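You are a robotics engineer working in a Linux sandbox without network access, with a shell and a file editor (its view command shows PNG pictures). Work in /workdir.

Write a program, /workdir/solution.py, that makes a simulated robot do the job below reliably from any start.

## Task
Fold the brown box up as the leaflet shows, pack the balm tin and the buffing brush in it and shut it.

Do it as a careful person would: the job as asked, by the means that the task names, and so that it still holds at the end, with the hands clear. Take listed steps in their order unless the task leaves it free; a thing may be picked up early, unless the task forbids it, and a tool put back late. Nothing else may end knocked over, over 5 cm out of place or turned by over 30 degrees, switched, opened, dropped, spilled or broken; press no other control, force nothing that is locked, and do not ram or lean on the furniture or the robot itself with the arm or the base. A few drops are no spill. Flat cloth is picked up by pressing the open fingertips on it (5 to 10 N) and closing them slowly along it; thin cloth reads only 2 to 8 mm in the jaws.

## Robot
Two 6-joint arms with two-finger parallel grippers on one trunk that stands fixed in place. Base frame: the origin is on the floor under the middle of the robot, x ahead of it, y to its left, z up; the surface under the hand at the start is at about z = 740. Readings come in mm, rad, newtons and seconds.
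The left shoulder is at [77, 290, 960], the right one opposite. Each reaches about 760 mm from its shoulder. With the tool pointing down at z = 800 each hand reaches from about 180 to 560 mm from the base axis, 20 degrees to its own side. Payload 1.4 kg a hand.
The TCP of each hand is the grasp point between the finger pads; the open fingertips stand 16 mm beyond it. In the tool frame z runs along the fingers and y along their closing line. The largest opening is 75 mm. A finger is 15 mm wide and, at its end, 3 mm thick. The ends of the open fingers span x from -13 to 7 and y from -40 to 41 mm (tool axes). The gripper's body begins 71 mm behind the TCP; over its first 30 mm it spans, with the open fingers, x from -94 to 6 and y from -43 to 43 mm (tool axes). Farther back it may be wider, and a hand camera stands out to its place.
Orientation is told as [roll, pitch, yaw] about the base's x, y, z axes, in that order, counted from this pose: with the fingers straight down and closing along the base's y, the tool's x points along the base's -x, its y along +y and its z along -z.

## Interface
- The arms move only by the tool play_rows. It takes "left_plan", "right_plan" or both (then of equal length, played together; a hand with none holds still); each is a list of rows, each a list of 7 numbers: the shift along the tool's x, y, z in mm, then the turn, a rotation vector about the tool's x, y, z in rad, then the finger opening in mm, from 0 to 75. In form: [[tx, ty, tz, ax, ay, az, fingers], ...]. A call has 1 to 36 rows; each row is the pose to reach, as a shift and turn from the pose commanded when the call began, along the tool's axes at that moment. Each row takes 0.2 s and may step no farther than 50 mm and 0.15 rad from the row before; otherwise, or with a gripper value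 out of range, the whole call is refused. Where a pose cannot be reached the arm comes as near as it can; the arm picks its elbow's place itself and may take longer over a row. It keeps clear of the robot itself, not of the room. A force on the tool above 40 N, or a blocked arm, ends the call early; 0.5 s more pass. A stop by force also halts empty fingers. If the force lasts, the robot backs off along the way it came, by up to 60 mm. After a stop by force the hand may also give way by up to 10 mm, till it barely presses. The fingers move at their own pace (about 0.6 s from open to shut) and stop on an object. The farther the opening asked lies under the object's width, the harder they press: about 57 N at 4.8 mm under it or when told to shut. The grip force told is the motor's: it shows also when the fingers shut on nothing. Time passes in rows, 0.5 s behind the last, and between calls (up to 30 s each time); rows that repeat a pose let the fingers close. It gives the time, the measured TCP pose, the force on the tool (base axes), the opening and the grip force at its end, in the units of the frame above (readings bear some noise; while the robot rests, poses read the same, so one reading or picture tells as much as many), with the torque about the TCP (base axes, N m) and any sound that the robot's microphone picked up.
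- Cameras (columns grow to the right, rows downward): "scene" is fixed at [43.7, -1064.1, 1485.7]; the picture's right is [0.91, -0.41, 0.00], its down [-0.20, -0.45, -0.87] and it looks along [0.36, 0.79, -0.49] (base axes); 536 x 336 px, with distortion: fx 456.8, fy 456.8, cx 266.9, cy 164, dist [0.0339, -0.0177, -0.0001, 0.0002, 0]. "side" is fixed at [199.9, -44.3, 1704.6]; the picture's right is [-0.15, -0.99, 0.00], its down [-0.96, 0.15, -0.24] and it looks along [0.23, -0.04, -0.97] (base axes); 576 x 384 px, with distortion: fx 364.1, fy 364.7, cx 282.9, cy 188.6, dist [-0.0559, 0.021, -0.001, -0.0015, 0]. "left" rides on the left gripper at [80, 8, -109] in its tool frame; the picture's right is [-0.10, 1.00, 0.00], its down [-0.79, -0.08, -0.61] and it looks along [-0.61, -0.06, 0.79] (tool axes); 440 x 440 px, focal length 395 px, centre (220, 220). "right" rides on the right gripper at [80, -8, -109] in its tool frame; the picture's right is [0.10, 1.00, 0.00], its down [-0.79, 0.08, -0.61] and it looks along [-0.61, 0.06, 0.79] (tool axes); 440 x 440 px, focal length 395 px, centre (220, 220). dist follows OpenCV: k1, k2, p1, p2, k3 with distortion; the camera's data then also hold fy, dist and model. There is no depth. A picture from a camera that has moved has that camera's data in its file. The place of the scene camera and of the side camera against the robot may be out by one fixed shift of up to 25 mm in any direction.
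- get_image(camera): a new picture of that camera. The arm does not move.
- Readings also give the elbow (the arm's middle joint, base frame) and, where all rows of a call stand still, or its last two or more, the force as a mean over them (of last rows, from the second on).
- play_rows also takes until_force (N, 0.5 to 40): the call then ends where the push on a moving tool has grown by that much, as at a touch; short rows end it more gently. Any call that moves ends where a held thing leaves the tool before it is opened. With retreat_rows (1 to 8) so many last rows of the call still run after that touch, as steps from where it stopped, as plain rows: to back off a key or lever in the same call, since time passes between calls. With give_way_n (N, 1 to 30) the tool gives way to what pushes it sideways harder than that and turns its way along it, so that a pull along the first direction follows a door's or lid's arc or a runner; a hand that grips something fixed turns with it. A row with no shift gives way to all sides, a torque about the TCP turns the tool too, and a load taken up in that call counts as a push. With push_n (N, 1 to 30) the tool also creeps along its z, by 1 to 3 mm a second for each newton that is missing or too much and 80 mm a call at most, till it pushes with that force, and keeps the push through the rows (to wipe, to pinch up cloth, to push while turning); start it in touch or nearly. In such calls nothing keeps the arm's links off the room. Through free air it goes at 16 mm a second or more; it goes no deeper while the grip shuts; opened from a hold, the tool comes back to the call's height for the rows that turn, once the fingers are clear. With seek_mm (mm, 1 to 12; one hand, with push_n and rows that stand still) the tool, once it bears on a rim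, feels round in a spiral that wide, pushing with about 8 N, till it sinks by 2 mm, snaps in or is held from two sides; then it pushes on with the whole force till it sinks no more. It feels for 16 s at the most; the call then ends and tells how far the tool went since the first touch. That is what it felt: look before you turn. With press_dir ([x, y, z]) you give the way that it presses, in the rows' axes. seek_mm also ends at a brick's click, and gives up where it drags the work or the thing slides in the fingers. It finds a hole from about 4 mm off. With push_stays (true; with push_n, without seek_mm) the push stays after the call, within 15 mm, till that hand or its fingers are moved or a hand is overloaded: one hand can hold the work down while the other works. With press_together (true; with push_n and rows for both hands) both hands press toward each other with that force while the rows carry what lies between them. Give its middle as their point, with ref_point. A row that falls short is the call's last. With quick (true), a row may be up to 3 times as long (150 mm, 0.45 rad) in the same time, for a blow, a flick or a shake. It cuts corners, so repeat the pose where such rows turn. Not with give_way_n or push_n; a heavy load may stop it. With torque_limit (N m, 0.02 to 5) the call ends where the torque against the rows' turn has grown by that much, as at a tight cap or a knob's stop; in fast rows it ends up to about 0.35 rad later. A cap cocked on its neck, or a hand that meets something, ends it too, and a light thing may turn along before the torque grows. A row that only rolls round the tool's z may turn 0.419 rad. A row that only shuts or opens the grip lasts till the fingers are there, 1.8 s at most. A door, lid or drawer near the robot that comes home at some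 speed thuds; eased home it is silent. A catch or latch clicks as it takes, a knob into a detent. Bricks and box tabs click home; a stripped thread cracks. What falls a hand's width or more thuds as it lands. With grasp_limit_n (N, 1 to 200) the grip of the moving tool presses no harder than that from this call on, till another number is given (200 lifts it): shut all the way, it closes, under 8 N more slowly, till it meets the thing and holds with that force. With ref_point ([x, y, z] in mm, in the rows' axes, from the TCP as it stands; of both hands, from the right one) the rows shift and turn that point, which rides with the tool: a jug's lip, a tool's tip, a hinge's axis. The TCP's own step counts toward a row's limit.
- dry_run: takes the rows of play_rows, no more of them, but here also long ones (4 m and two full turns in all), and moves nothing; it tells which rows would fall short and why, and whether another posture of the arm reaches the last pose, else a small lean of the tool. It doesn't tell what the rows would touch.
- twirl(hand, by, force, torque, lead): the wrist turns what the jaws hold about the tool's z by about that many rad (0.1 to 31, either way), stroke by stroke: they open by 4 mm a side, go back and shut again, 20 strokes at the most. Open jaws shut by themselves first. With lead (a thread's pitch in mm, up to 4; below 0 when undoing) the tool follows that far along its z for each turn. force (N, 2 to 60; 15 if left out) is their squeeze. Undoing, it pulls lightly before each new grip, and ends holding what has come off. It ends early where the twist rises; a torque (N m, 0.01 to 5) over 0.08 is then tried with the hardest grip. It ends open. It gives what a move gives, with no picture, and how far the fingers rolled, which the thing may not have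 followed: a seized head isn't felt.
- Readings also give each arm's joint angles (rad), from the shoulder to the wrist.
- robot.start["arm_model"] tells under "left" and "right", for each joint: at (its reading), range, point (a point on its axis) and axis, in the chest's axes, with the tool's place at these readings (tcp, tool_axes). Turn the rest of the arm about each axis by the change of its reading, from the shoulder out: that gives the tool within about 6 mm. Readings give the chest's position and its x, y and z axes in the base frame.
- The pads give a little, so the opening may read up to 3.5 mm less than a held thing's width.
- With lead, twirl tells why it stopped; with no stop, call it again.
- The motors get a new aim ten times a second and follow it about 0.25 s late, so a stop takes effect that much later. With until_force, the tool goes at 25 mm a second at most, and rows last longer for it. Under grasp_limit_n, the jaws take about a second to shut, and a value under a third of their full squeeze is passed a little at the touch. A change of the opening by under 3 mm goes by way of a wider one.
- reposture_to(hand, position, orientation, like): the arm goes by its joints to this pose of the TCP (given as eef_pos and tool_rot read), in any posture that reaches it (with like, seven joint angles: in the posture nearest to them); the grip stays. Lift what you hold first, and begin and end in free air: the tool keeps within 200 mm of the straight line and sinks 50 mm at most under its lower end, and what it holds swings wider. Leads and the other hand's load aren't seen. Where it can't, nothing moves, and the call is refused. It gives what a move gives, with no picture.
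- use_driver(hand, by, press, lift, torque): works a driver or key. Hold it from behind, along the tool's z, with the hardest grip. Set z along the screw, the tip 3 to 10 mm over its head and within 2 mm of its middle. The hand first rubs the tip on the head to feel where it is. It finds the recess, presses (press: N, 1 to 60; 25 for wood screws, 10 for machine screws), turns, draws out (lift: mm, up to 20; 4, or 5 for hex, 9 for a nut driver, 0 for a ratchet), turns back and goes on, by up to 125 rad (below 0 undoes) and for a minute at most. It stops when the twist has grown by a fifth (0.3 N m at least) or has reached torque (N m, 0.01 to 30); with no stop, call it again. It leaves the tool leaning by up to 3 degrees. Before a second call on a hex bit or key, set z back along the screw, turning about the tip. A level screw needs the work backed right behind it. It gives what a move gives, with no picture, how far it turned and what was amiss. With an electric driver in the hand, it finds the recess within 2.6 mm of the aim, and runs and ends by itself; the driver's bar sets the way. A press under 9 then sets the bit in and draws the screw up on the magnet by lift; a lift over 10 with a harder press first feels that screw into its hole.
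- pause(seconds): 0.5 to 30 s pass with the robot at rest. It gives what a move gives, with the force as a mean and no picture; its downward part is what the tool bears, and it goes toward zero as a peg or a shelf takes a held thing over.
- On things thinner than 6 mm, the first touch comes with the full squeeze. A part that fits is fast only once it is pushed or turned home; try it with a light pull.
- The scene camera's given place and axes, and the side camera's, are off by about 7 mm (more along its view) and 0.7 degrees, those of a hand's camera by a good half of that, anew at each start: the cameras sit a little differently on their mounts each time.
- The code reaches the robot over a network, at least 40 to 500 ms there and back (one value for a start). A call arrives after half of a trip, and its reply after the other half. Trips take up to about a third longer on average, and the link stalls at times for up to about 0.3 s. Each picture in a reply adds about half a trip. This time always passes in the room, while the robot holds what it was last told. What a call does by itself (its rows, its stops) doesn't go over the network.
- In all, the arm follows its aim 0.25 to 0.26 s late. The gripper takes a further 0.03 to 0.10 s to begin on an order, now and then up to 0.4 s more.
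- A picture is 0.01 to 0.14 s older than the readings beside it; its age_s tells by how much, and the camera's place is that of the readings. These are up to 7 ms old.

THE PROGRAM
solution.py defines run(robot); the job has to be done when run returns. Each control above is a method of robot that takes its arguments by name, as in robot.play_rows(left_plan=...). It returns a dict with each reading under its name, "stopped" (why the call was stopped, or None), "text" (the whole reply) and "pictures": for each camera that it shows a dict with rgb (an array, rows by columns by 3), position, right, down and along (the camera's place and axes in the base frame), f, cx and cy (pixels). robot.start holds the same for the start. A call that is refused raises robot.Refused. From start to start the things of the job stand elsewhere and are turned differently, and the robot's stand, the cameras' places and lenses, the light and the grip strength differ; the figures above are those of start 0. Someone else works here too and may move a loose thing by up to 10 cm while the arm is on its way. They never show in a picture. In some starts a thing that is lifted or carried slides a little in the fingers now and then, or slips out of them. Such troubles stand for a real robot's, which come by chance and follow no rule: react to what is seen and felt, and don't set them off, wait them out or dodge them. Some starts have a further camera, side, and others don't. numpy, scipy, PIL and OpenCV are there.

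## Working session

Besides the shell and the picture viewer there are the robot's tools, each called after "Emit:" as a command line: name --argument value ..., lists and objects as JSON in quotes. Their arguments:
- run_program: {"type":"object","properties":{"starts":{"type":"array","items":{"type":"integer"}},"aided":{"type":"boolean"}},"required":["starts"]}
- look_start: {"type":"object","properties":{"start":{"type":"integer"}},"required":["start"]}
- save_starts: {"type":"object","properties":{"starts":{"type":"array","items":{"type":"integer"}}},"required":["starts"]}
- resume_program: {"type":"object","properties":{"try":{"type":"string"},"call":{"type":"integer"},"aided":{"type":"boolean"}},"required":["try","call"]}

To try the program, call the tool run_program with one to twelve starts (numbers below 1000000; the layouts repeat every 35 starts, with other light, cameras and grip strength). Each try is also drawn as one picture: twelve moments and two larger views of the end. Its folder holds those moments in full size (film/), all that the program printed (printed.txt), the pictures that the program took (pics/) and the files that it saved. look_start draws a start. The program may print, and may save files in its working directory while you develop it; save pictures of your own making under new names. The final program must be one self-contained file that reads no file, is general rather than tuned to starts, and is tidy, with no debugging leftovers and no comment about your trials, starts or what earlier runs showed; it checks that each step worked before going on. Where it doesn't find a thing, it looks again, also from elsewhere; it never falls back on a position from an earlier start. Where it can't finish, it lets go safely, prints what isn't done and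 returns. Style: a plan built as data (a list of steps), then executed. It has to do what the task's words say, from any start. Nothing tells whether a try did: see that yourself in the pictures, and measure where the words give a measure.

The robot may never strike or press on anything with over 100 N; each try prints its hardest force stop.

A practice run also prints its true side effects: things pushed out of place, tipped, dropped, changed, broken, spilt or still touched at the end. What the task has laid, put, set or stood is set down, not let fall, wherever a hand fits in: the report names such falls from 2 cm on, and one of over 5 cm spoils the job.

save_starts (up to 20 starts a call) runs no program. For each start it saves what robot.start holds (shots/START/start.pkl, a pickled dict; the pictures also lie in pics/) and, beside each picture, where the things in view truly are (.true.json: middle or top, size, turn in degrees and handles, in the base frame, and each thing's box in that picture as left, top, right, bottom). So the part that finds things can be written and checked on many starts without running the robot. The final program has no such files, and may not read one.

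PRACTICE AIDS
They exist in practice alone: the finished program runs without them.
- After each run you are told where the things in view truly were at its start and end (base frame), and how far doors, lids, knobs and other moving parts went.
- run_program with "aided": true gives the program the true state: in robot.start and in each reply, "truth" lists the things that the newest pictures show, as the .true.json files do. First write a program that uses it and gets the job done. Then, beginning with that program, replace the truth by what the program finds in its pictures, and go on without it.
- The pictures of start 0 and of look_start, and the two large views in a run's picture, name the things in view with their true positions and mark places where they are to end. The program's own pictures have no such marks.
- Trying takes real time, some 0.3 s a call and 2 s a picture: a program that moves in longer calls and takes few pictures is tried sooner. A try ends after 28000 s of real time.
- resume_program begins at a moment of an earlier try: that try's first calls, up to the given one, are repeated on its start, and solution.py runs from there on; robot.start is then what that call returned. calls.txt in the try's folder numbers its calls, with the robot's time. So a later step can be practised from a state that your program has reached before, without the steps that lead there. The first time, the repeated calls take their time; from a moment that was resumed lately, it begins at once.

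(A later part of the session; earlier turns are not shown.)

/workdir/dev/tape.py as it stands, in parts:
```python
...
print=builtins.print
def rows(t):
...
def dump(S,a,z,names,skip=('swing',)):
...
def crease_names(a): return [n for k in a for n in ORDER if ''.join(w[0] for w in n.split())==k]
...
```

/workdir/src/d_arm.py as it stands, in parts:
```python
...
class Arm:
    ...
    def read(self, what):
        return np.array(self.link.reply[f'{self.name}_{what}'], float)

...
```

```bash
cd /workdir && cat src/e_moves.py; sed -n 1,175p src/c_box.py
```

```text
# ---------------------------------------------------------------- how the fingers meet the card

PITCHES = (0, 12, -12, 25, -25, 38, -38)
FLIPS = (1, -1)
LID_HELD = 57.          # degrees: the wings are in the box by then, and the flap still well above it
SLOPES = (35, 46, 57)   # degrees, of a hand that takes a low panel; a flatter one would meet the table


def rest_after(angle):
    """Where a crease springs back to, once it has been held at this angle for some seconds."""
    return .63 * angle - 5


def lowest_corner(axes, gap):
    """Height of the lowest corner of the fingers' ends above their middle."""
    return -5.2 * abs(axes[2, 0]) - (gap / 2 + 3) * abs(axes[2, 1])


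def leaning(degrees, azimuth):
    """The rotation that leans an upright hand so far."""
    return turn(about(2, np.radians(azimuth)) @ EY * np.radians(degrees))


def across_box(pitch, flip, tilt=0.):
    """Fingers that close along the box's y, pitched along the creases and tilted to point towards the lid."""
    return about(0, np.radians(tilt)) @ about(1, np.radians(pitch)) @ tool_axes(-UP, flip * EY)


class Pinch:
    """One finger stands on the card beside the crease; the other squeezes the panel's edge and rolls it up."""

    def __init__(self, name, pitch, flip, along):
        panel = PANELS[name]
        extra = 3.4 if name == 'inner wall' else 0.
        self.out, self.length = panel.outward, panel.length + extra
        self.hinge = panel.hinge - extra * self.out + along * panel.along
        self.level = turn(self.out * np.radians(pitch)) @ tool_axes(-UP, flip * self.out)
        self.roll_axis = panel.along
        self.top = 60. if extra else 52.

    def way(self, anchor, gap, roll, opening):
        """The inner finger stands so far inside the crease, and the closing line rises by roll."""
        spin = turn(self.roll_axis * np.radians(roll))
        half = spin @ self.out * gap / 2
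        foot = self.hinge - anchor * self.out + UP * (CARD / 2 - lowest_corner(self.level, 0))
        return Way(foot + half + 3 * UP * max(0., cos_sin(roll)[1]), spin @ self.level, opening, offset=-half)

    def start(self, angle):
        """Open, with the outer finger just beyond the panel's edge."""
        way = self.way(75 - self.length * cos_sin(angle)[0] - 7, 75, -2.6, 75)
        way.offset = 0 * UP
        return way

    def rolled(self, anchor, angle, begun_at=0.):
        c, s = cos_sin(angle)
        out, up = self.length * c + 1.5 * s + anchor, self.length * s - 1.5 * c - 1.5
        depth = max(0., self.length * cos_sin(begun_at)[1] - 2)
        gap = np.sqrt(max(out ** 2 + up ** 2 - depth ** 2, 1.))
        return self.way(anchor, gap, np.degrees(np.arctan2(up, out) - np.arctan2(depth, gap)), 0)


class Grip:
    """The fingers take a panel by its free edge. On a low panel they come in steeper, with one finger along the
    table, and turn the panel into line as they shut."""

    DEPTH = 14.

    def __init__(self, box, name, pitch, flip, along=0., slope=0.):
        self.name, self.panel, self.edge, self.slope = name, PANELS[name], PANELS[name].outward, slope
        self.level = about(2, np.radians(pitch)) @ tool_axes(-self.edge, flip * UP)
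        self.depth = self.DEPTH
        if slope:
            axes = turn(self.panel.along * np.radians(slope)) @ self.level
            under = self.panel.length * cos_sin(box.bend(name))[1] + lowest_corner(axes, 0) - 1
            self.depth = min(under / cos_sin(slope)[1], self.DEPTH + 2)
        self.spot = self.panel.hinge + (self.panel.length - self.depth) * self.edge + along * self.panel.along
        self.cost = (abs(pitch) * .006 + abs(along) * .004 + max(slope - SLOPES[0], 0) * .012
                     + max(self.DEPTH - 2 - self.depth, 0) * .05)

    def way(self, box, angle=None, gap=0., off=1.5):
        """On the panel, or so far off its edge, with the panel as it is or at the angle."""
        box = box if angle is None else box.bent(creases(self.name, angle))
        rotation, shift = box.folds()[self.name]
        return Way(rotation @ (self.spot + off * self.edge) + shift, rotation @ self.level, gap)

    def lowest(self, box):
        return max(self.slope, box.bend(self.name)) if self.slope else box.bend(self.name)

    def wedged(self, box, angle, spare=0.):
        """With the panel at this angle: the lower finger at its edge, and the upper one so far from touching it."""
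        low, high = (box.bent(creases(self.name, a)) for a in (angle, self.lowest(box)))
        edge = self.spot + self.depth * self.edge
        skew = self.depth * np.tan(np.radians(self.lowest(box) - angle)) + spare
        shift = low.point(self.name, edge) - high.point(self.name, edge) + high.folds()[self.name][0][:, 2] * skew / 2
        return self.way(high).moved(shift, CARD + skew)

    def open_ways(self, box):
        """Before the edge, close to it, and astride the panel."""
        low = self.lowest(box) > box.bend(self.name)
        if low:
            astride = self.wedged(box, box.bend(self.name), 18.)
            astride = astride.moved(self.edge * 6 / cos_sin(self.slope)[1], round(astride.gap))
        else:
            astride = self.way(box, gap=26., off=0.)
        return [astride.back(40), astride.back(self.depth / 2 + 2 + 15 * (not low)), astride]

    def closing_ways(self, box):
        """From astride the panel until the fingers are shut on it."""
        angle, shut = box.bend(self.name), self.way(box, self.lowest(box))
        if self.lowest(box) == angle:
            return [shut] * 4
        ways = [self.open_ways(box)[-1], self.wedged(box, angle, 8.), self.wedged(box, angle), shut]
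        return blended(ways)[1:] + [shut] * 3


def edge_grips(box, name, pitches, alongs):
    slopes = [0] + [slope for slope in SLOPES if slope > box.bend(name) + 1]
    return [Grip(box, name, *how) for how in itertools.product(pitches, FLIPS, alongs, slopes[-len(SLOPES):])]


class EarGrip(Grip):
    """The fingers come down on an ear's upper edge."""

    def __init__(self, box, name, pitch, flip):
        super().__init__(box, name, pitch, flip)
        self.edge = PANELS[self.panel.parent].outward
        self.spot = self.panel.hinge + 32 * self.panel.outward + 3 * self.edge
        self.level = about(2, np.radians(pitch)) @ tool_axes(-self.edge, flip * UP)


def pressing_ways(spots, height, tilts=(0, 25, 42, 52)):
    """Shut fingers that stand on the spots, leaning and rolled every way; each with its lean in degrees."""
    for tilt in tilts:
        for azimuth, roll in itertools.product(range(0, 360, 45) if tilt else [0], range(0, 360, 90)):
            axes = leaning(tilt, azimuth) @ about(2, np.radians(roll)) @ HAND_DOWN
            for x, y in spots:
                yield Way(vec(x, y, height - lowest_corner(axes, 0)), axes, 0.), tilt


def grasps(item):
    """Ways to hold an item, in its own axes; each with its lean in degrees."""
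    for tilt, flip in itertools.product((0, 15, -15, 30, -30, 42, -42, 54, -54), FLIPS[:1] if item.round else FLIPS):
        axes = across_box(tilt, flip)
        yield Way(vec(0, 0, 19) + 10 * axes[:, 2], axes, 75.), abs(tilt)


def fork(finger, axes, gap, side, force=0 * UP):
    """Fingers that close across the box, with one of them at a point and the other to this side of it in y."""
    across = axes[:, 1] * np.sign(axes[1, 1]) * side
    return Way(finger + gap / 2 * across - UP * lowest_corner(axes, -6), axes, gap, force)


def outside_of(box, name, along, reach, off=0.):
    """A point so far off the outside of a panel, and so far from its crease."""
    panel = PANELS[name]
    return box.point(name, vec(along, panel.hinge[1], -off) + reach * panel.outward)


def roll_over_ways(box, pitch, flip, along):
    """The leading finger scoops the inner wall up, unless it stands. The other then stands the front wall up from
    outside, and stays against it while the leading one carries the inner wall over and down to the floor."""
    front, bend = min(box.bend('front wall'), 85), min(box.bend('inner wall'), 120)
    if front < 30:
        ways = [fork(vec(along, y, 2), across_box(pitch, flip, 45), 0., -1) for y in (-174, -153)]
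        shapes = [(12, 18, None), (32, 30, None), (54, 38, 38), (72, 44, 30), (85, 52, 12), (85, 75, 1), (85, 95, 0)]
    else:
        ways, level = [], 168 - front
        shapes = [(front, part, 18) for part in np.linspace(min(bend, level) - 28, level, 6)]
        shapes += [(part, 168 - part, 0) for part in np.linspace(front, 85, 4)] + [(85, 100, 0)]
    for front, bend, behind in shapes + [(85, 120, 0), (85, 138, 0)]:
        top = min(.6 * bend, 85)
        shape = box.bent({'front wall': front, 'wall top': top, 'inner wall': bend - top})
        finger = outside_of(shape, 'inner wall', along, 26)
        tilt = min(45, np.interp(front + bend, (140, 160, 180, 203, 223), (45, 40, 28, 16, 8)) + (85 - front) * .8)
        c, s = cos_sin(front)
        within = (finger - PANELS['front wall'].hinge) @ vec(0, s, c) + CARD
        gap = 0. if behind is None else min(within / cos_sin(tilt + front - 90)[0] + behind, 70.)
        ways.append(fork(finger, across_box(pitch, flip, tilt), gap, -1, -UP * np.interp(bend, (60, 110), (0, 4))))
    return ways + [fork(vec(along, y, z), across_box(pitch, flip), gap, -1, -push * UP)
                   for y, z, gap, push in ((-48, 16, 27., 3), (-49, 11, 26., 3), (-61, 11, 14., 2))]


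def blended(ways):
    """More waypoints between these, so that the opening changes in step with the rest; by 3 mm at the least."""
    fine = ways[:1]
    for a, b in zip(ways, ways[1:]):
        count, spin = max(int(abs(b.gap - a.gap) / 3.2), 1), turn_vector(b.axes @ a.axes.T)
        fine += [Way(a.tip + (b.tip - a.tip) * t, turn(spin * t) @ a.axes, a.gap + (b.gap - a.gap) * t,
                     a.force + (b.force - a.force) * t) for t in np.arange(1, count + 1) / count]
    return fine


def on_front_wall(tilt, flip, along, pitch=0., gap=75.):
    """Both fingers stand on top of the double wall; the hand leans away from the lid by tilt."""
    axes = about(0, np.radians(tilt)) @ about(1, np.radians(pitch)) @ tool_axes(-UP, flip * EX)
    return Way(vec(along, -67 + tilt / 16, BOX_HEIGHT + 1 - lowest_corner(axes, gap)), axes, gap)


def lid_raising_ways(box, axes, along):
    """The leading finger lifts the lid and stands the back wall up. The other then takes over behind the wall."""
    back_now, lid_now = box.bend('back wall'), box.bend('lid')
    fingers = [outside_of(box, 'lid', along, reach, 14) for reach in (158, 112)]
    for finger in fingers:
        finger[2] = max(fingers[1][2], 4 - lowest_corner(axes, 0))
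    ways = [Way(finger, axes, 0.) for finger in fingers]
    for back, lid, reach, force in ((45, 8, 112, 1), (58, 15, 92, 1), (68, 22, 68, 2), (76, 28, 50, 3)):
        shape = box.bent({'back wall': max(back, back_now), 'lid': max(lid, lid_now)})
        ways.append(Way(outside_of(shape, 'lid', along, reach, 3), axes, 0., force * shape.folds()['lid'][0][:, 2]))
    gap = min(75., round(40 / abs(axes[2, 1])))
    reach = gap * abs(axes[1, 1]) - CARD
    holding = vec(along, 71.5 - reach, BOX_HEIGHT + reach * np.tan(np.radians(90 - LID_HELD)))
    return ways + [fork(finger, axes, opening, 1, -3 * EY) for finger, opening in (
        (vec(along, 56, 84), 0.), (vec(along, 54, 82), 75.), (vec(along, 50, 70), 75.), (holding, gap))]


def tucking_ways(box, pitch, flip, along):
    """One finger takes the lid down, while the other bends the flap in far enough to pass the front wall."""
    ways = []
    for lid, flap, reach, off, tilt, push in (
            (LID_HELD, 0, 26, 12, 0, 0), (LID_HELD + 1, 0, 26, 2, 0, 0), (61, 92, 26, 0, 14, 2),
            (65, 112, 26, 0, 24, 4), (70, 122, 26, 0, 28, 4), (75, 122, 24, 0, 26, 4), (80, 118, 14, 0, 16, 4)):
        shape = box.bent({'back wall': 90, 'lid': lid, 'flap': max(flap, min(box.bend('flap'), 75))})
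        finger = outside_of(shape, 'flap', along, reach, off)
        axes = across_box(pitch, flip, tilt)
        normal = -shape.folds()['lid'][0][:, 2]
        gap = (outside_of(shape, 'lid', along, 0, off) - finger) @ normal / (flip * axes[:, 1] @ normal)
        ways.append(fork(finger, axes, min(gap, 75.), 1, push * EY))
    upright = across_box(pitch, flip)
    return ([ways[0].moved(40 * UP)] + ways
            + [fork(vec(along, -34, z), upright, 52., -1, -push * UP) for z, push in ((60, 1), (BOX_HEIGHT, 5))])


# ---------------------------------------------------------------- the box

CARD, BOX_HEIGHT = 3., 46.
DOUBLE_WALL = -68.      # the middle of the front wall, once it is rolled over


class Panel:
    """A panel of the flat blank. In the box's axes x runs across and y towards the lid."""

    def __init__(self, parent, hinge, outward, outline):
        self.parent = parent
        self.hinge = vec(*hinge, CARD / 2)
        self.outward = vec(*outward, 0)
        self.along = np.cross(self.outward, UP)
        self.outline = np.c_[outline, np.full(len(outline), CARD / 2)]
        x, y = self.outline[:, :2].T
        if x @ np.roll(y, -1) < y @ np.roll(x, -1):
            self.outline = self.outline[::-1]
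        self.length = ((self.outline - self.hinge) @ self.outward).max()

    def turned(self, angle):
        c, s = cos_sin(angle)
        out = self.outward
        return np.outer(self.along, self.along) + np.outer(c * out + s * UP, out) + np.outer(c * UP - s * out, UP)


def symmetric(*half):
    return list(half) + [(-x, y) for x, y in half[::-1]]


def blank_panels():
    panels = {
        'base': Panel(None, (0, 0), (0, 1), symmetric((91.5, -71.5), (91.5, 71.5))),
        'front wall': Panel('base', (0, -71.5), (0, -1), symmetric((92.5, -71.5), (93.3, -114.5))),
        'wall top': Panel('front wall', (0, -114.5), (0, -1), symmetric((88.6, -114.5), (88.8, -121.3))),
        'inner wall': Panel('wall top', (0, -121.3), (0, -1), symmetric((88.8, -121.3), (86.1, -162.8))),
        'back wall': Panel('base', (0, 71.5), (0, 1), symmetric((91.8, 71.5), (91.9, 114.6))),
        'lid': Panel('back wall', (0, 114.6), (0, 1), symmetric((87, 114.6), (87, 247.5))),
        'flap': Panel('lid', (0, 247.5), (0, 1), symmetric((83.3, 247.5), (70.9, 284.1)))}
    for name, s in (('right', 1), ('left', -1)):
        def mirrored(*outline):
            return [(s * x, y) for x, y in outline]
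        side = name + ' side'
        panels[side] = Panel('base', (91.5 * s, 0), (s, 0), mirrored((91.5, -68), (135, -68), (135, 68), (91.5, 68)))
        panels[name + ' front ear'] = Panel(side, (114 * s, -68), (0, -1), mirrored(
            (94.8, -68), (94.8, -124.5), (122.8, -124.5), (133, -103.9), (132.8, -68)))
        panels[name + ' back ear'] = Panel(side, (114 * s, 68), (0, 1), mirrored(
            (94.8, 68), (94.8, 119.5), (123.1, 119.5), (133.1, 99), (132.9, 68)))
        panels[name + ' wing'] = Panel('lid', (87 * s, 194), (s, 0), mirrored(
            (87, 120.1), (99.7, 125.5), (111.1, 138.6), (122.6, 159.7), (122.6, 229), (87, 242.5)))
        panels[name + ' tab'] = Panel('inner wall', (50 * s, -162.8), (0, -1), mirrored(
            (33, -162.8), (34, -165.8), (66, -165.8), (67, -162.8)))
    return panels


PANELS = blank_panels()
CREASES = [name for name in PANELS if name != 'base' and 'tab' not in name]
SIDES, WINGS = ('right side', 'left side'), ('right wing', 'left wing')
FRONT_EARS, BACK_EARS = ('right front ear', 'left front ear'), ('right back ear', 'left back ear')
OUTER_CREASES = [name for name in CREASES if 'ear' not in name]


def inside(outline, points, slack=0.):
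    """Which points lie within a convex outline that runs anticlockwise."""
    a = outline[:, :2]
    d = unit(np.roll(a, -1, 0) - a)
    w = points[..., None, :2] - a
    return (d[:, 0] * w[..., 1] - d[:, 1] * w[..., 0] > -slack).all(-1)


def panel_points(panel, spacing):
    """Points spread over a panel and along its rim."""
    low, high = panel.outline.min(0), panel.outline.max(0)
    spread = grid(np.arange(low[0], high[0], spacing), np.arange(low[1], high[1], spacing), [CARD / 2]).reshape(-1, 3)
    rim = [np.linspace(a, b, int(norm(b - a) / spacing) + 1, endpoint=False)
           for a, b in zip(panel.outline, np.roll(panel.outline, -1, 0))]
    return np.vstack(rim + [spread[inside(panel.outline, spread, -spacing / 3)]])


PANEL_POINTS = {name: panel_points(panel, 12.) for name, panel in PANELS.items()}


def creases(name, angle):
    """The inner wall bends at both edges of the wall's top."""
    return {'wall top': angle / 2, name: angle / 2} if name == 'inner wall' else {name: angle}


def hangs_on(name, parents):
    return name is not None and (name in parents or hangs_on(PANELS[name].parent, parents))


class Placed:
    """Something that stands on the table at a place (x, y, yaw)."""

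    place = None

    @property
    def origin(self):
        return vec(*self.place[:2], TABLE)

    @property
    def axes(self):
        return about(2, self.place[2])

    def to_world(self, points):
        return points @ self.axes.T + self.origin

    def to_own(self, points):
        return (points - self.origin) @ self.axes

    def place_of(self, own):
        """The place on the table of something that lies at a place in this thing's axes."""
        return vec(*self.to_world(own)[:2], self.place[2] + own[2])

    def at(self, place):
        moved = copy.copy(self)
        moved.place = np.array(place, float)
        return moved


class Box(Placed):
    """The box's place and the angle of each crease in degrees."""

    def __init__(self, place, angles=None):
        self.place = np.array(place, float)
        self.angles = {name: 0. for name in PANELS}
        self.angles.update(angles or {})

    def bent(self, angles):
        return Box(self.place, {**self.angles, **angles})

    def relaxed(self):
        """The table keeps all but the ears from bending backwards."""
        return self.bent({name: max(self.angles[name], 0.) for name in OUTER_CREASES})

    def bend(self, name):
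        return sum(self.angles[crease] for crease in creases(name, 0))

    def folds(self):
        """For each panel the rotation and shift that take it from the flat blank to where it is now."""
        folds = {None: (np.eye(3), np.zeros(3))}
        for name, panel in PANELS.items():
            rotation, shift = folds[panel.parent]
            own = panel.turned(self.angles[name])
            folds[name] = rotation @ own, shift + rotation @ (panel.hinge - own @ panel.hinge)
        return folds

    def point(self, name, flat):
        rotation, shift = self.folds()[name]
        return np.asarray(flat, float) @ rotation.T + shift

    def cloud(self, without=()):
        """Points all over the card in the box's axes, less the named panels and what hangs on them."""
        folds = self.folds()
        return np.vstack([points @ folds[name][0].T + folds[name][1]
                          for name, points in PANEL_POINTS.items() if not hangs_on(name, without)])


class Item(Placed):
    """A thing to pack: a block, or a disc if it is as wide as long."""

    def __init__(self, name, size):
        self.name, self.size = name, vec(*size)
        self.round = size[0] == size[1]
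        self.packed = False

    def outline(self, count=24):
        c, s = cos_sin(np.arange(count) * 360 / count)
        power = 1 if self.round else .25
        return np.c_[np.sign(c) * abs(c) ** power, np.sign(s) * abs(s) ** power, 0 * c] * self.size / 2

    def cloud(self):
        rim = self.outline()
        return np.vstack([rim * shrink + height * self.size[2] * UP
                          for shrink, height in ((1, 0), (1, .5), (1, 1), (.5, 1))])
```

```bash
cd /workdir && export OMP_NUM_THREADS=1 OPENBLAS_NUM_THREADS=1; python3 - <<'E'
import sys; sys.argv=['x']
exec(open('dev/tape.py').read().split("if __name__")[0])
for t,a,z in (('086_start39',682,728),('086_start61',759,805)):
    print(t); dump(rows(t),a,z,crease_names(['bw','l','f','rw','lw']),skip=())
E
```

```text
086_start39
682 R swing -127,-461,275 F0,0,-2 g74 lag-6,0,8 a32,0,67,89,88   
shut lid L 1.0/0.8
683 L swing -6,245,124 F-6,-1,0 g0 lag-7,-6,4 a32,0,67,89,88   
684 R swing -3,-92,97 F0,1,2 g74 lag-1,-3,4 a32,0,67,89,88   
687 R hover 3,-65,57 F0,-1,2 g74 lag2,0,-1 a32,0,67,89,88   
688 R land -2,-65,47 F-2,0,8 g74 lag1,8,7 a32,0,67,89,88   
689 R grip -2,-66,47 F-1,-1,12 g74 lag1,7,6 a32,0,67,89,88   
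690 L run 5,247,71 F-1,0,2 g0 lag3,-3,1 a32,0,67,89,88   
691 L run -1,57,84 F-2,2,4 g10  a91,26,66,89,88   
692 L run -2,60,58 F-7,19,9 g60 lag0,12,0 a91,43,66,89,88 tilt1  
693 L track -3,61,58 F-6,17,8 g60 lag0,12,0 a92,42,66,89,87 box2,-2,-1   
694 L track -3,59,56 F-8,25,14 g60 lag-2,17,2 a92,42,66,89,86   
695 R unload -2,-65,47 F-1,-9,10 g74 lag-1,-6,-8 a92,42,66,89,84 box1,-3,0   
696 R run 1,-83,87 F0,1,-2 g74 lag1,1,-6 a91,41,66,89,84 box0,-22,0   
697 R swing -4,-13,157 F-1,-1,1 g58 lag-2,1,3 a91,41,66,89,84   

700 R run -8,-20,114 F-1,-1,2 g58 lag-6,-7,0 a91,42,82,89,84   
701 R track -4,-18,114 F-4,-3,0 g59 lag-3,-5,-1 a91,42,82,89,84   
702 R track -4,-8,105 F-3,-2,4 g49 lag-4,-2,1 a91,42,114,89,84 box1,-2,1   
703 R track -3,0,103 F-2,-3,2 g43  a91,39,128,89,84 box2,-2,0  STOP 
704 R track -4,-2,95 F0,0,7 g40 lag-5,-4,3 a91,43,133,89,83 box0,-3,-1   
705 R track -4,5,88 F-1,0,7 g35 lag-4,0,6 a91,43,136,89,83   
706 R track -4,11,89 F1,1,-1 g32  a91,40,136,89,82  STOP 
707 R track -3,11,80 F0,3,12 g33 lag-3,12,14 a91,43,133,89,82   
708 R track -4,15,74 F-1,2,14 g36 lag0,22,21 a91,42,118,89,81 box1,-2,1   
709 R track -6,22,73 F2,1,16 g34 lag3,35,25 a88,43,128,89,81   
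710 R run -7,15,60 F-3,3,35 g48 lag2,37,16 a91,43,157,89,80 box4,-4,2   
711 R grip -5,20,67 F2,0,15 g53 lag5,42,23 a91,40,149,89,76   
712 R wait -5,20,67 F2,1,16 g53  a91,40,150,89,76 box-2,-2,0   
713 L run -1,122,120 F0,-1,-2 g61 lag1,-1,-4 a91,40,150,89,76   
714 R unload -3,21,70 F-2,0,5 g52 lag-5,-9,-6 a91,38,150,89,76   
715 R rise -4,47,84 F0,1,8 g52  a66,46,109,89,76 box-1,-30,-3  STOP 
716 R rise -7,53,98 F-1,0,1 g52  a70,30,87,89,76 box1,-6,-1  STOP 
717 R rise 1,59,135 F1,1,-1 g52 lag10,3,-5 a66,27,87,89,76   
718 L swing -551,675,272 F0,2,1 g75 lag3,4,4 a67,28,87,89,76   
719 R swing -82,62,133 F2,3,0 g75 lag-9,4,3 a59,26,87,89,76 box-8,-3,8   
722 R swing -50,116,167 F0,-2,-1 g75 lag-2,-3,-3 a46,21,86,89,89 box18,-1,-4   
725 R swing -59,-410,282 F1,-2,0 g75 lag11,0,14 a46,21,86,89,88 box22,1,-15   
726 L swing -195,51,159 F-6,4,-2 g75 lag-5,-9,5 a48,22,86,89,88   
086_start61
759 L swing 327,-441,285 F-1,-3,1 g74 lag-2,-8,12 a30,0,66,89,88   
shut lid R 0.7/0.2
760 R swing 17,272,116 F7,-1,-1 g0 lag-6,15,5 a30,0,66,89,88   
761 L swing -4,-96,101 F6,1,1 g74 lag-5,-5,8 a30,0,66,89,88   
764 L hover -4,-62,60 F0,-2,2 g74 lag-4,4,2 a30,0,66,89,88   
765 L hover -1,-64,57 F3,0,1 g74 lag-1,1,-1 a30,0,66,89,88   
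766 L land 3,-66,48 F-1,0,8 g74 lag-1,8,10 a30,0,66,89,88   
767 L grip 3,-67,46 F-1,0,13 g74 lag-1,7,8 a30,0,66,88,88   
768 R run 21,252,62 F0,1,2 g0 lag-1,-3,1 a30,0,66,88,88   
769 R run 24,55,88 F1,3,3 g6  a91,26,66,88,88 tilt1  
770 R run 24,57,63 F12,17,9 g59 lag-5,10,4 a91,43,66,88,88 box-2,-3,1 tilt2  
771 R track 24,57,62 F10,17,8 g59 lag-5,10,3 a91,42,66,88,88 tilt1  
772 R track 25,58,59 F7,19,14 g59 lag-8,12,7 a92,42,66,88,88 box-2,-3,0   
773 L unload 2,-61,50 F0,-6,6 g75 lag8,-8,-15 a92,42,66,88,88 box-3,-7,1   
774 L run 0,-85,87 F2,0,-2 g75 lag-3,2,-6 a91,42,66,88,88 box3,-11,-2   
775 L swing 4,-13,155 F-6,4,0 g57 lag2,4,-1 a91,42,66,88,84   

778 L run 6,-21,120 F0,0,2 g58 lag4,-5,5 a91,42,82,88,84   
779 L track 5,-19,115 F0,-1,2 g58 lag2,-4,0 a91,43,81,88,84   
780 L track 3,-11,108 F1,-1,4 g49  a91,43,114,88,84  STOP 
781 L track 3,-12,108 F6,-1,4 g49 lag2,1,3 a91,43,114,88,83   
782 L track 3,-2,96 F-2,0,6 g41 lag2,4,5 a91,43,130,88,83 box-1,-5,-1   
783 L track 2,7,97 F1,0,2 g35  a90,41,138,88,83  STOP 
784 L track 2,1,90 F1,2,9 g35 lag-1,5,9 a91,43,134,88,82 box0,-3,0   
785 L track 2,6,84 F1,2,14 g33 lag-3,15,20 a91,43,129,88,82   
786 L track 2,10,79 F-1,2,14 g35 lag-7,20,24 a91,43,124,88,81   
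787 L track 2,17,73 F-4,2,15 g34 lag-10,31,23 a91,43,142,88,81   
788 L run 4,10,62 F3,5,29 g53 lag-5,37,18 a91,43,142,88,80 box-1,-3,0   
789 L grip 0,14,69 F5,4,13 g52 lag-10,40,26 a91,43,147,88,80   
790 L wait 0,15,70 F0,3,16 g53  a91,43,148,88,80 box-3,-4,1   
791 R run 30,121,119 F0,0,-2 g60 lag-1,-1,-5 a91,43,148,88,80   
792 L unload -1,17,73 F3,2,5 g52 lag2,-12,-10 a91,40,148,88,80 box-2,-5,0   
793 L rise -2,44,90 F0,0,8 g52  a69,41,105,88,80 box-4,-33,0  STOP 
794 L rise 0,54,134 F0,0,-2 g51 lag-3,-2,-9 a69,27,88,88,80 box0,-6,-1   
795 R swing 602,787,275 F0,3,2 g75 lag-1,4,2 a69,27,88,88,80   
796 L swing 105,37,180 F-4,0,0 g75 lag-1,-2,3 a47,22,88,88,80 box7,-3,-4   
799 L swing 100,160,130 F0,0,1 g75 lag10,3,7 a36,18,88,88,80   
802 L swing 389,-269,263 F0,0,-3 g75 lag4,4,-10 a36,18,88,88,80 box-38,-72,4   
803 R swing 223,185,141 F5,5,-2 g75 lag12,-10,6 a47,22,88,88,80   
```

```bash
cd /workdir && export OMP_NUM_THREADS=1 OPENBLAS_NUM_THREADS=1; python3 - <<'E'
import sys; sys.argv=['x']
exec(open('dev/tape.py').read().split("if __name__")[0])
for t in (35,36,39,41,44,46,55,61):
    S=rows(f'086_start{t}'); k=[i for i,l in enumerate(S['log']) if l.startswith('shut lid')]
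    for kk in k:
        E=[e for e in S['tape'] if e['log']==kk+1]+[e for e in S['tape'] if e['log']==kk+2 and S['log'][kk+1].startswith('   glance')]
        for e in E:
            if e['who'][0]=='run' and e['B'].angles['back wall']>85:
                print(t,e['n'],{n:e['B'].angles[n] for n in('right side','right wing','left side','left wing','right back ear','left back ear','back wall','lid')}.values(),[x['B'].angles['lid'] for x in S['tape'] if e['n']<x['n']<e['n']+4]); break
for t,a,z in (('086_start41',779,815),('086_start44',743,781),('086_start55',922,960)):
    print(t); dump(rows(t),a,z,crease_names(['bw','l','f','rw','lw']),skip=())
E
```

```text
35 1154 dict_values([88.9, 88.0, 88.9, 88.3, 89.5, 93.5, 90.7, 23.5]) [50.8, 50.7, 52.4]
36 711 dict_values([90.8, 87.7, 89.0, 87.9, 91.8, 93.9, 90.7, 20.2]) [50.9, 50.9, 51.5]
39 691 dict_values([90.6, 88.8, 91.8, 88.3, 92.5, 92.6, 90.7, 26.1]) [42.7, 42.3, 42.3]
41 789 dict_values([89.1, 85.9, 89.5, 86.8, 91.6, 93.3, 90.7, 23.0]) [50.3, 50.6, 51.0]
41 826 dict_values([89.0, 87.0, 89.4, 87.2, 89.2, 89.2, 86.1, 84.1]) [84.2, 79.4, 79.4]
44 754 dict_values([88.9, 88.9, 90.7, 88.1, 92.8, 93.4, 90.7, 24.2]) [53.3, 53.3, 53.7]
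44 812 dict_values([88.8, 86.4, 90.2, 88.1, 93.2, 91.7, 90.6, 56.6]) [56.7, 56.8, 56.9]
46 731 dict_values([88.6, 87.7, 91.6, 88.5, 93.4, 91.3, 90.7, 23.1]) [51.1, 51.5, 53.2]
55 933 dict_values([90.6, 88.3, 89.1, 87.9, 92.5, 89.5, 89.8, 7.3]) [48.1, 48.6, 51.2]
55 988 dict_values([90.4, 88.1, 89.0, 86.8, 90.1, 90.1, 90.6, 54.5]) [54.5, 56.3, 56.7]
61 769 dict_values([88.7, 88.5, 91.8, 87.5, 93.7, 93.6, 90.8, 26.1]) [42.8, 42.5, 42.4]
086_start41
779 R swing -262,-506,269 F1,-2,0 g75 lag7,-6,2 a30,0,64,86,87   
shut lid L 0.8/0.7
780 L swing 0,266,111 F-4,-1,0 g0 lag1,8,0 a30,0,64,86,87   
781 R swing 11,-91,101 F0,1,3 g75 lag9,-3,8 a30,0,64,86,87   
784 R hover 2,-63,57 F1,0,1 g75 lag2,2,0 a30,0,64,86,87   
785 R hover 1,-64,57 F1,0,-2 g75 lag2,2,0 a30,0,64,86,87   
786 R land -5,-68,46 F2,-1,6 g75 lag-1,5,7 a30,0,64,86,87   
787 R grip -5,-70,44 F-2,0,12 g75 lag-1,4,5 a30,0,64,86,87   
788 L run -1,253,63 F-1,0,2 g0 lag-1,-2,2 a30,0,64,86,87   
789 L run -2,54,89 F0,3,3 g4  a91,23,64,86,87   
790 L run 0,50,58 F-6,8,3 g60 lag0,2,1 a91,50,64,86,87   
791 L track 0,50,57 F-4,7,3 g60 lag0,2,0 a91,51,64,86,87   
792 L track 0,51,56 F-1,4,5 g60 lag1,-1,4 a91,51,64,86,87   
793 R unload -4,-69,45 F2,-1,1 g75 lag-5,-8,-12 a91,51,64,86,87   
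794 R run 1,-108,88 F1,0,-3 g75 lag3,-1,-5 a91,50,64,86,87 box1,-4,0   
795 R swing 0,-32,158 F1,1,2 g58 lag2,4,3 a91,50,64,86,87   
798 R run -6,-45,115 F-1,1,3 g58 lag-8,-5,1 a91,51,64,86,87   
799 R track 4,-40,113 F0,0,2 g58 lag2,0,-1 a91,50,64,86,87   
800 R track 2,-39,105 F0,0,3 g48 lag3,-1,0 a91,54,66,86,87 box0,-3,0   
801 R track 0,-41,88 F4,0,0 g40 lag0,-9,-5 a90,64,81,87,87 box0,3,0   
802 R track -1,-36,83 F2,-2,3 g34 lag-3,-12,-6 a88,68,104,87,87   
803 R track 0,-36,74 F-2,-4,4 g33 lag-5,-13,-5 a86,73,109,87,87   
804 R track 0,-31,66 F-5,-6,4 g33 lag-6,-8,-2 a85,78,120,87,87   
805 R track 2,-33,61 F0,-1,3 g34 lag-3,-1,1 a87,79,123,87,87 box2,0,1   
806 R run 0,-45,54 F2,0,27 g52 lag2,11,10 a86,85,90,87,87 box1,-5,0   
807 R grip 2,-44,57 F0,-2,11 g52 lag5,13,14 a86,85,90,87,87   
808 R wait 3,-43,57 F0,-2,12 g52  a86,85,91,87,87   
809 L run 3,86,120 F0,-1,-2 g60 lag3,-1,-3 a86,85,91,87,87   
810 R unload 3,-43,59 F5,1,3 g52 lag0,0,-5 a86,84,91,87,87   
811 R rise 3,-46,125 F1,0,-1 g52 lag0,-3,-4 a86,84,91,87,87   
812 L swing -370,655,263 F0,1,0 g75 lag5,8,-1 a86,84,91,87,87   
813 R swing -31,-76,160 F4,2,1 g75 lag0,-2,3 a86,84,91,87,87   
086_start44
743 R swing -296,-512,274 F0,0,-3 g75 lag-13,-3,6 a32,0,66,89,88   
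shut lid L 1.0/0.9
744 L swing -11,244,118 F-5,-2,1 g0 lag-8,-10,0 a32,0,66,89,88   
745 R swing 5,-89,103 F0,1,3 g75 lag5,-1,10 a32,0,66,89,88   
748 R hover 4,-66,59 F-1,0,2 g75 lag4,-1,1 a32,0,66,89,88   
749 R hover -2,-63,56 F3,0,-2 g75 lag-2,2,-1 a32,0,66,89,88   
750 R hover 1,-64,58 F-1,0,-2 g75 lag1,1,0 a32,0,66,89,88   
751 R land -4,-68,48 F-4,-2,8 g75 lag0,5,10 a32,0,66,89,88   
752 R grip -5,-69,46 F1,-1,13 g75 lag0,4,8 a32,0,66,89,88   
753 L run -3,251,70 F0,0,2 g0 lag-1,-1,2 a32,0,66,89,88   
754 L run -3,53,89 F-2,2,4 g7  a91,24,66,89,88   
755 L run -1,50,57 F-7,5,1 g60 lag0,3,0 a91,53,65,89,88   
756 L track -1,49,57 F-6,6,1 g60 lag0,2,0 a91,53,65,89,88   
757 L track -1,50,56 F-4,3,4 g60 lag0,1,3 a91,54,65,89,88   
758 R unload -4,-68,48 F-1,-3,3 g75 lag-6,-9,-15 a91,54,65,89,88   
759 R run 2,-111,89 F0,0,-3 g75 lag3,-1,-4 a91,53,65,89,88   
760 R swing -2,-35,158 F0,1,0 g58 lag-1,4,3 a91,53,65,89,88   

763 R run -1,-45,116 F0,1,2 g58 lag-4,-3,1 a91,53,65,89,88   
764 R track 4,-43,112 F-5,-2,0 g58 lag1,-2,-2 a91,53,65,89,88   
765 R track 3,-41,104 F0,0,3 g49 lag1,-2,-2 a91,56,65,89,88 box0,-2,0   
766 R track 3,-41,88 F4,0,0 g40 lag0,-10,-7 a90,65,82,89,88   
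767 R track 2,-34,82 F1,-2,-1 g35 lag-1,-12,-9 a85,73,103,89,88   
768 R track 2,-34,75 F-6,-4,3 g33 lag-1,-10,-7 a85,75,111,89,88   
769 R track 2,-33,68 F-2,-4,4 g35 lag-2,-6,-1 a85,77,116,89,88   
770 R track 2,-34,65 F5,0,1 g34  a86,80,119,89,88  STOP 
771 R track 3,-33,64 F-5,-3,2 g34 lag-1,4,5 a86,80,123,89,88 box1,3,1   
772 R run 1,-43,61 F1,0,28 g52 lag-1,21,19 a85,80,87,89,88   
773 R grip 3,-42,66 F-2,-1,11 g52 lag1,23,24 a85,80,87,89,88   
774 R wait 2,-42,66 F1,-1,13 g52  a85,80,87,89,88   
775 L run 6,77,119 F-3,0,-2 g60 lag3,-2,-4 a85,80,87,89,88   
776 R unload 3,-43,69 F-3,-1,1 g52 lag0,-5,-8 a86,80,87,89,88   
777 R rise 4,-43,135 F1,0,-2 g52 lag1,-1,-4 a76,61,71,89,88   
778 L swing -437,630,263 F1,4,1 g75 lag7,9,-1 a75,61,71,89,88   
779 R swing -16,-42,142 F5,2,0 g75 lag2,-5,-2 a71,60,71,89,88 box-79,60,9   
086_start55
922 R swing -304,-440,279 F0,-3,1 g75 lag-12,5,12 a28,0,66,88,88   
shut lid L 1.0/0.8
923 L swing -8,260,107 F-4,-1,1 g0 lag-5,2,1 a28,0,66,88,88   
924 R swing -3,-97,98 F-2,0,1 g75 lag-1,-6,5 a28,0,66,88,88   
927 R hover 4,-62,58 F-1,-1,2 g75 lag4,2,0 a28,0,66,88,88   
928 R hover 3,-64,57 F0,1,2 g75 lag4,0,0 a28,0,66,88,88   
929 R hover 0,-64,57 F1,0,0 g75 lag1,1,-1 a28,0,66,88,88   
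930 R land -6,-66,48 F-4,-1,9 g75 lag-1,7,10 a28,0,66,88,88   
931 R grip -6,-66,47 F0,-1,14 g75 lag-2,7,8 a28,0,66,88,88   
932 L run -1,250,58 F-2,1,2 g0 lag0,-9,2 a28,0,66,88,88   
933 L run -4,66,94 F-6,4,1 g0  a90,7,66,88,88   
934 L run 0,51,60 F-5,6,2 g60 lag3,4,2 a91,48,66,88,88   
935 L track 0,50,60 F-5,5,2 g60 lag3,4,2 a91,49,66,88,88   
936 L track 0,49,57 F0,2,6 g60 lag4,0,6 a91,51,66,88,88   
937 R unload -7,-64,49 F3,-3,4 g75 lag-4,-9,-15 a91,51,66,88,88   
938 R run 1,-111,87 F1,0,-2 g75 lag2,-2,-5 a91,52,66,88,88   
939 R swing -2,-37,157 F0,0,1 g58 lag-2,3,3 a91,52,66,88,88   
942 R run -1,-42,116 F-1,0,1 g58 lag-3,-1,2 a91,52,66,88,88   
943 R track 2,-41,113 F-5,-2,0 g58 lag0,0,-1 a91,52,66,88,88   
944 R track 2,-42,105 F-3,-1,2 g48 lag0,-1,0 a91,55,66,88,88   
945 R track -1,-41,88 F5,0,0 g40 lag-2,-9,-5 a90,64,84,88,88   
946 R track 1,-33,86 F0,-2,4 g34 lag-1,-10,-4 a85,68,105,88,88   
947 R track 2,-33,72 F0,-2,3 g36 lag0,-7,-4 a84,75,114,88,88   
948 R track 2,-33,68 F0,-3,4 g35 lag1,-4,1 a85,76,117,88,88   
949 R track 2,-35,64 F4,-1,0 g37  a85,79,111,88,88  STOP 
950 R track 1,-36,60 F2,0,2 g33 lag1,2,4 a86,81,120,88,88 box1,2,0   
951 R run -1,-43,60 F1,-1,28 g52 lag-1,20,17 a85,80,87,88,88   
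952 R grip 1,-42,64 F-3,-1,10 g52 lag2,21,22 a85,80,87,88,88   
953 R wait 2,-42,64 F1,-1,12 g52  a85,80,87,88,88   
954 L run 5,79,121 F0,-2,-2 g60 lag3,-2,-3 a85,80,87,88,88   
955 R unload 2,-41,67 F-5,-2,0 g52 lag1,-5,-6 a85,80,87,88,88   
956 R rise 4,-42,131 F0,0,-2 g52 lag1,-1,-5 a77,61,70,88,88   
957 L swing -447,657,263 F-1,3,2 g75 lag4,10,1 a76,61,70,88,88   
958 R swing -123,35,146 F3,2,0 g75 lag1,2,1 a51,46,70,88,88 box-2,1,1   
```

```bash
cd /workdir && cat dev/replay.py tools/mont.py; sed -n 1,94p src/a_math.py | grep -n "^def \|^[A-Z_]* =\|^import\|^from\|^class"; cat src/b_kin.py
```

```text
exec(open('/workdir/dev/v0.py').read())
import time,os
from PIL import Image
def pic(path):
    d=json.load(open(path[:-4]+'.json')); d['rgb']=np.array(Image.open(path).convert('RGB')); return d
class Tape:
    class Refused(Exception): pass
    def __init__(s,run):
        s.dir=glob.glob(f'/workdir/runs/{run}')[0]; s.n=int(s.dir.split('start')[1]); s.store=pickle.load(open(s.dir+'/store.pkl','rb'))
        s.files=[f for f in sorted(glob.glob(s.dir+'/pics/*.png'),key=lambda f:int(os.path.basename(f).split('_')[0])) if '/000_' not in f]
        s.shots=s.store['shots']; s.start=dict(s.store.get('start') or start(s.n%35)); s.start['pictures']={c:pic(f'{s.dir}/pics/000_{c}.png') for c in('left','right','scene')}
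    def view(s,j,k):
        cam,_,reply,truth=s.shots[k]; j.link.reply=reply; return j.view(cam,pic(s.files[k]))
def job(run):
    t=Tape(run); j=Job(t); return t,j
import sys,cv2,numpy as np
def mont(files,out,cols,scale=1,labels=None):
    ims=[cv2.imread(f) if isinstance(f,str) else f for f in files]
    ims=[cv2.resize(i,None,fx=scale,fy=scale,interpolation=cv2.INTER_CUBIC if scale>1 else cv2.INTER_AREA) for i in ims]
    h=max(i.shape[0] for i in ims);w=max(i.shape[1] for i in ims)
    rows=(len(ims)+cols-1)//cols
    M=np.zeros((rows*h,cols*w,3),np.uint8)
    for k,i in enumerate(ims):
        r,c=divmod(k,cols);M[r*h:r*h+i.shape[0],c*w:c*w+i.shape[1]]=i
        l=labels[k] if labels else (files[k].split('/')[-1] if isinstance(files[k],str) else '')
        cv2.putText(M,str(l),(c*w+3,r*h+14),0,0.45,(0,255,255),1)
    cv2.imwrite(out,M)
if __name__=='__main__':
    mont(sys.argv[4:],sys.argv[1],int(sys.argv[2]),float(sys.argv[3]))
1:import collections
2:import copy
3:import functools
4:import itertools
5:import re
7:import cv2
8:import numpy as np
9:from scipy import ndimage
10:from scipy.optimize import least_squares
11:from scipy.sparse import csr_matrix
12:from scipy.sparse.csgraph import dijkstra
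13:from scipy.spatial import cKDTree
14:from scipy.spatial.transform import Rotation
19:def vec(*values):
24:HAND_DOWN = np.diag([-1., 1., -1.])
25:TABLE = 740.
28:def unit(v):
32:def norm(v):
36:def cos_sin(degrees):
40:def turn(rotation_vector):
44:def turn_vector(matrix):
48:def about(axis, angle):
59:def apply(matrix, v):
63:def wrap(angle):
67:def tool_axes(pointing, closing):
73:def to_segment(points, a, b):
81:def grid(*axes):
85:def on_places(places, points):
91:class Trouble(Exception):
# ---------------------------------------------------------------- the arms' shape

SIDE = {'left': 1., 'right': -1.}
Q_LOW = vec(-2.583, -1.535, 0.45, -1.535, 0.035, -2.059)
Q_HIGH = vec(3.019, 2.059, 3.054, 1.535, 3.106, 2.059)
FLANGE_TO_TOOL = np.array([[0, 0, 1.], [0, 1, 0], [-1, 0, 0]])
WRIST_TO_TCP = vec(166.3, 0, -44)
UPPER_ARM, FOREARM, WRIST = vec(0, 0, 264), vec(245, 0, 60), vec(74, 0, 0)
TIP = vec(1, 0, 16)                              # between the fingers' ends, in tool axes
STIFFNESS = vec(300, 330, 220, 28, 17, 10)       # N m / rad, as the motors read it
FLEX = vec(0, .5, 1, 5, 5, 0) / 1000             # rad / N m, which the motors don't read
SLAB_FRONT, SLAB_TOP = 170., 886.                # the plate that the arms stand on
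ARM_BALLS = 10                                   # how many of an arm's balls lie before the hand's


def shoulder(hand):
    return vec(60, 300 * SIDE[hand], 960)


def chain(hand, q):
    """TCP, tool axes, and a point on each joint with its axis, for joint angles [..., 6]."""
    s = SIDE[hand]
    r1 = about(2, -s * q[..., 0])
    r2 = r1 @ about(1, q[..., 1])
    r3 = r2 @ about(1, q[..., 2] - np.pi / 2)
    r4 = r3 @ about(1, q[..., 3])
    r5 = r4 @ about(2, s * (q[..., 4] - np.pi / 2))
    r6 = r5 @ about(0, -s * q[..., 5])
    p2 = shoulder(hand) + 20 * r1[..., 0]
    p3 = p2 + r2 @ UPPER_ARM
    p4 = p3 + r3 @ FOREARM
    p5 = p4 + r4 @ WRIST
    points = np.stack([shoulder(hand) + 0 * p2, p2, p3, p4, p5, p5], -2)
    axes = np.stack([-s * r1[..., 2], r1[..., 1], r1[..., 1], r1[..., 1], s * r4[..., 2], -s * r5[..., 0]], -2)
    return p5 + r6 @ WRIST_TO_TCP, r6 @ FLANGE_TO_TOOL, points, axes


def elbow_angles(out, up):
    """Joints 2 and 3 that bring joint 4 so far out and up; NaN beyond the reach."""
    l1, l2 = norm(UPPER_ARM), norm(FOREARM)
    c = (out ** 2 + up ** 2 - l1 ** 2 - l2 ** 2) / (2 * l1 * l2)
    bend = np.arccos(np.where(np.abs(c) <= 1, c, np.nan))
    return (np.arctan2(out, up) - np.arctan2(l2 * np.sin(bend), l1 + l2 * c),
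            bend + np.arctan2(FOREARM[2], FOREARM[0]))


def solve(hand, tcp, axes):
    """Joint angles for TCP poses [..., 3], [..., 3, 3]."""
    s = SIDE[hand]
    flange = axes @ FLANGE_TO_TOOL.T
    w = tcp - flange @ WRIST_TO_TCP - shoulder(hand)
    heading = np.arctan2(w[..., 1], w[..., 0])
    m = about(2, -heading) @ flange
    swing = np.arcsin(np.clip(m[..., 1, 0], -1, 1))
    dip = np.arctan2(-m[..., 2, 0], m[..., 0, 0])
    roll = np.arctan2(-m[..., 1, 2], m[..., 1, 1])
    q2, q3 = elbow_angles(np.hypot(w[..., 0], w[..., 1]) - 20 - WRIST[0] * np.cos(dip),
                          w[..., 2] + WRIST[0] * np.sin(dip))
    return np.stack([-s * heading, q2, q3, dip - q2 - q3 + np.pi / 2, np.pi / 2 + s * swing, -s * roll], -1)


def solve_tip(hand, tip, axes):
    return solve(hand, tip - axes @ TIP, axes)


def joint_room(q):
    """The least distance of any joint from its ends, in rad."""
    return np.nan_to_num(np.minimum(q - Q_LOW, Q_HIGH - q).min(-1), nan=-9.)


def raised(q, up, out):
    """The posture with the wrist carried up and out, and its own joints unchanged."""
    p = about(1, q[1]) @ (UPPER_ARM + about(1, q[2] - np.pi / 2) @ FOREARM)
    return np.r_[q[0], elbow_angles(p[0] + out, p[2] + up), q[3:]]


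def gravity_torque(hand, q):
    tcp, axes, points, joint_axes = chain(hand, q)
    links = [(1.5, points[1:3].mean(0)), (1., points[2:4].mean(0)), (.45, points[3:5].mean(0)),
             (.4, points[4]), (.8, tcp + axes @ vec(-35, 0, -95))]
    torque = np.zeros(6)
    for last, (mass, centre) in enumerate(links, 2):
        torque[:last] += (joint_axes * np.cross(centre - points, -9.81e-3 * mass * UP)).sum(1)[:last]
    return torque


@functools.lru_cache(maxsize=None)
def tool_balls(hand, gap):
    """Balls (x, y, z, radius) in tool axes that fill the hand; the fingers' ends come last."""
    y = 8 * SIDE[hand]
    rods = [((-44, 0, -170), (-44, 0, -95), 30, 4), ((85, y, -116), (85, y, -116), 22, 1),
            ((20, y, -118), (50, y, -118), 8, 2)]
    for x0, x1, out, z, radius, count in ((-88, -6, 30 - gap / 2, -72, 17, 4), (-92, -6, 14, -56, 14, 4),
                                          (-52, -3, 8, -32, 9, 4), (-22, 0, 3, -10, 6, 3), (1, 1, 1, 11, 4, 1)):
        for s in (-1, 1):
            rods.append(((x0, s * (gap / 2 + out), z), (x1, s * (gap / 2 + out), z), radius, count))
    return np.vstack([np.c_[np.linspace(a, b, count), np.full(count, radius)] for a, b, radius, count in rods])


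def arm_balls(hand, q, gap=75.):
    """Centres [..., n, 3] and radii of balls that fill forearm, wrist and hand, and the joints' points."""
    tcp, axes, points, joint_axes = chain(hand, q)
    elbow, j4, j5 = (points[..., k, :] for k in (2, 3, 4))
    motor = SIDE[hand] * joint_axes[..., 4, :]
    arm = [elbow + (j4 - elbow) * t for t in np.linspace(.1, 1, 6)]
    arm += [(j4 + j5) / 2, j5, j5 + 50 * motor, j5 + 75 * motor]
    tool = tool_balls(hand, gap)
    centres = np.concatenate([np.stack(arm, -2), tcp[..., None, :] + tool[:, :3] @ np.swapaxes(axes, -1, -2)], -2)
    return centres, np.r_[[35] * 8, 38, 38, tool[:, 3]], points


def body_room(centres, radii, points):
    """Clearance in mm between an arm's hand and the robot's own plate, base and upper arm."""
    slab = np.hypot(np.maximum(centres[..., 0] - SLAB_FRONT, 0), np.maximum(centres[..., 2] - SLAB_TOP, 0)) - radii
    base, hand, size = points[..., 0, :], centres[..., 6:, :], radii[6:]
    return np.minimum.reduce([slab.min(-1),
                              (to_segment(hand, base - 160 * UP, base) - size).min(-1) - 76,
                              (to_segment(hand, points[..., 1, :], points[..., 2, :]) - size).min(-1) - 56])


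def mutual_room(a, a_radii, b, b_radii):
    """Clearance in mm between two sets of balls."""
    squared = (a * a).sum(-1)[..., None] + (b * b).sum(-1)[..., None, :] - 2 * a @ np.swapaxes(b, -1, -2)
    return (np.sqrt(np.maximum(squared, 0)) - a_radii[:, None] - b_radii).min((-1, -2))


# A calibration holds: joint offsets (mrad), the camera's shift (mm) and turn (mrad) on the hand,
# the joints' sag under gravity (mrad / N m), and the shift (mm) and turn (mrad) of the arm's foot.
CAL_MEAN = np.r_[[0] * 12, 0, .3, .2, 5, 3.5, 0, 0, 0, 0, 0, -12, 0]
CAL_SPREAD = np.r_[10, 15, 10, 45, 25, 35, 4, 4, 6, 5, 5, 5, .1, .5, 1, 2, 3, .1, 4, 4, 4, 5, 10, 2]
JOINT_PLAY = vec(0, .7, 0, 2.2, 2.3, 1.5)        # mrad, taken up by the arm's weight


def true_angles(hand, cal, q):
    torque = gravity_torque(hand, q)
    return q + (cal[:6] + cal[12:18] * torque + JOINT_PLAY * np.tanh(torque / .1)) / 1000


def true_foot(hand, cal):
    """The arm's shoulder and lean. The readings are true at a hand that points down, whatever joint 4's offset."""
    return shoulder(hand) + cal[18:21] + .235 * cal[3] * EX, turn(cal[21:24] / 1000)


def true_pose(hand, cal, q):
    """Where the TCP truly is when the motors read q."""
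    (tcp, axes), (foot, lean) = chain(hand, true_angles(hand, cal, q))[:2], true_foot(hand, cal)
    return foot + lean @ (tcp - shoulder(hand)), lean @ axes


def rough_readings(hand, cal, tip, axes):
    """What the motors read, but for the sag, when the fingers truly are at these poses."""
    foot, lean = true_foot(hand, cal)
    return solve_tip(hand, shoulder(hand) + (tip - foot) @ lean, lean.T @ axes) - cal[:6] / 1000
```

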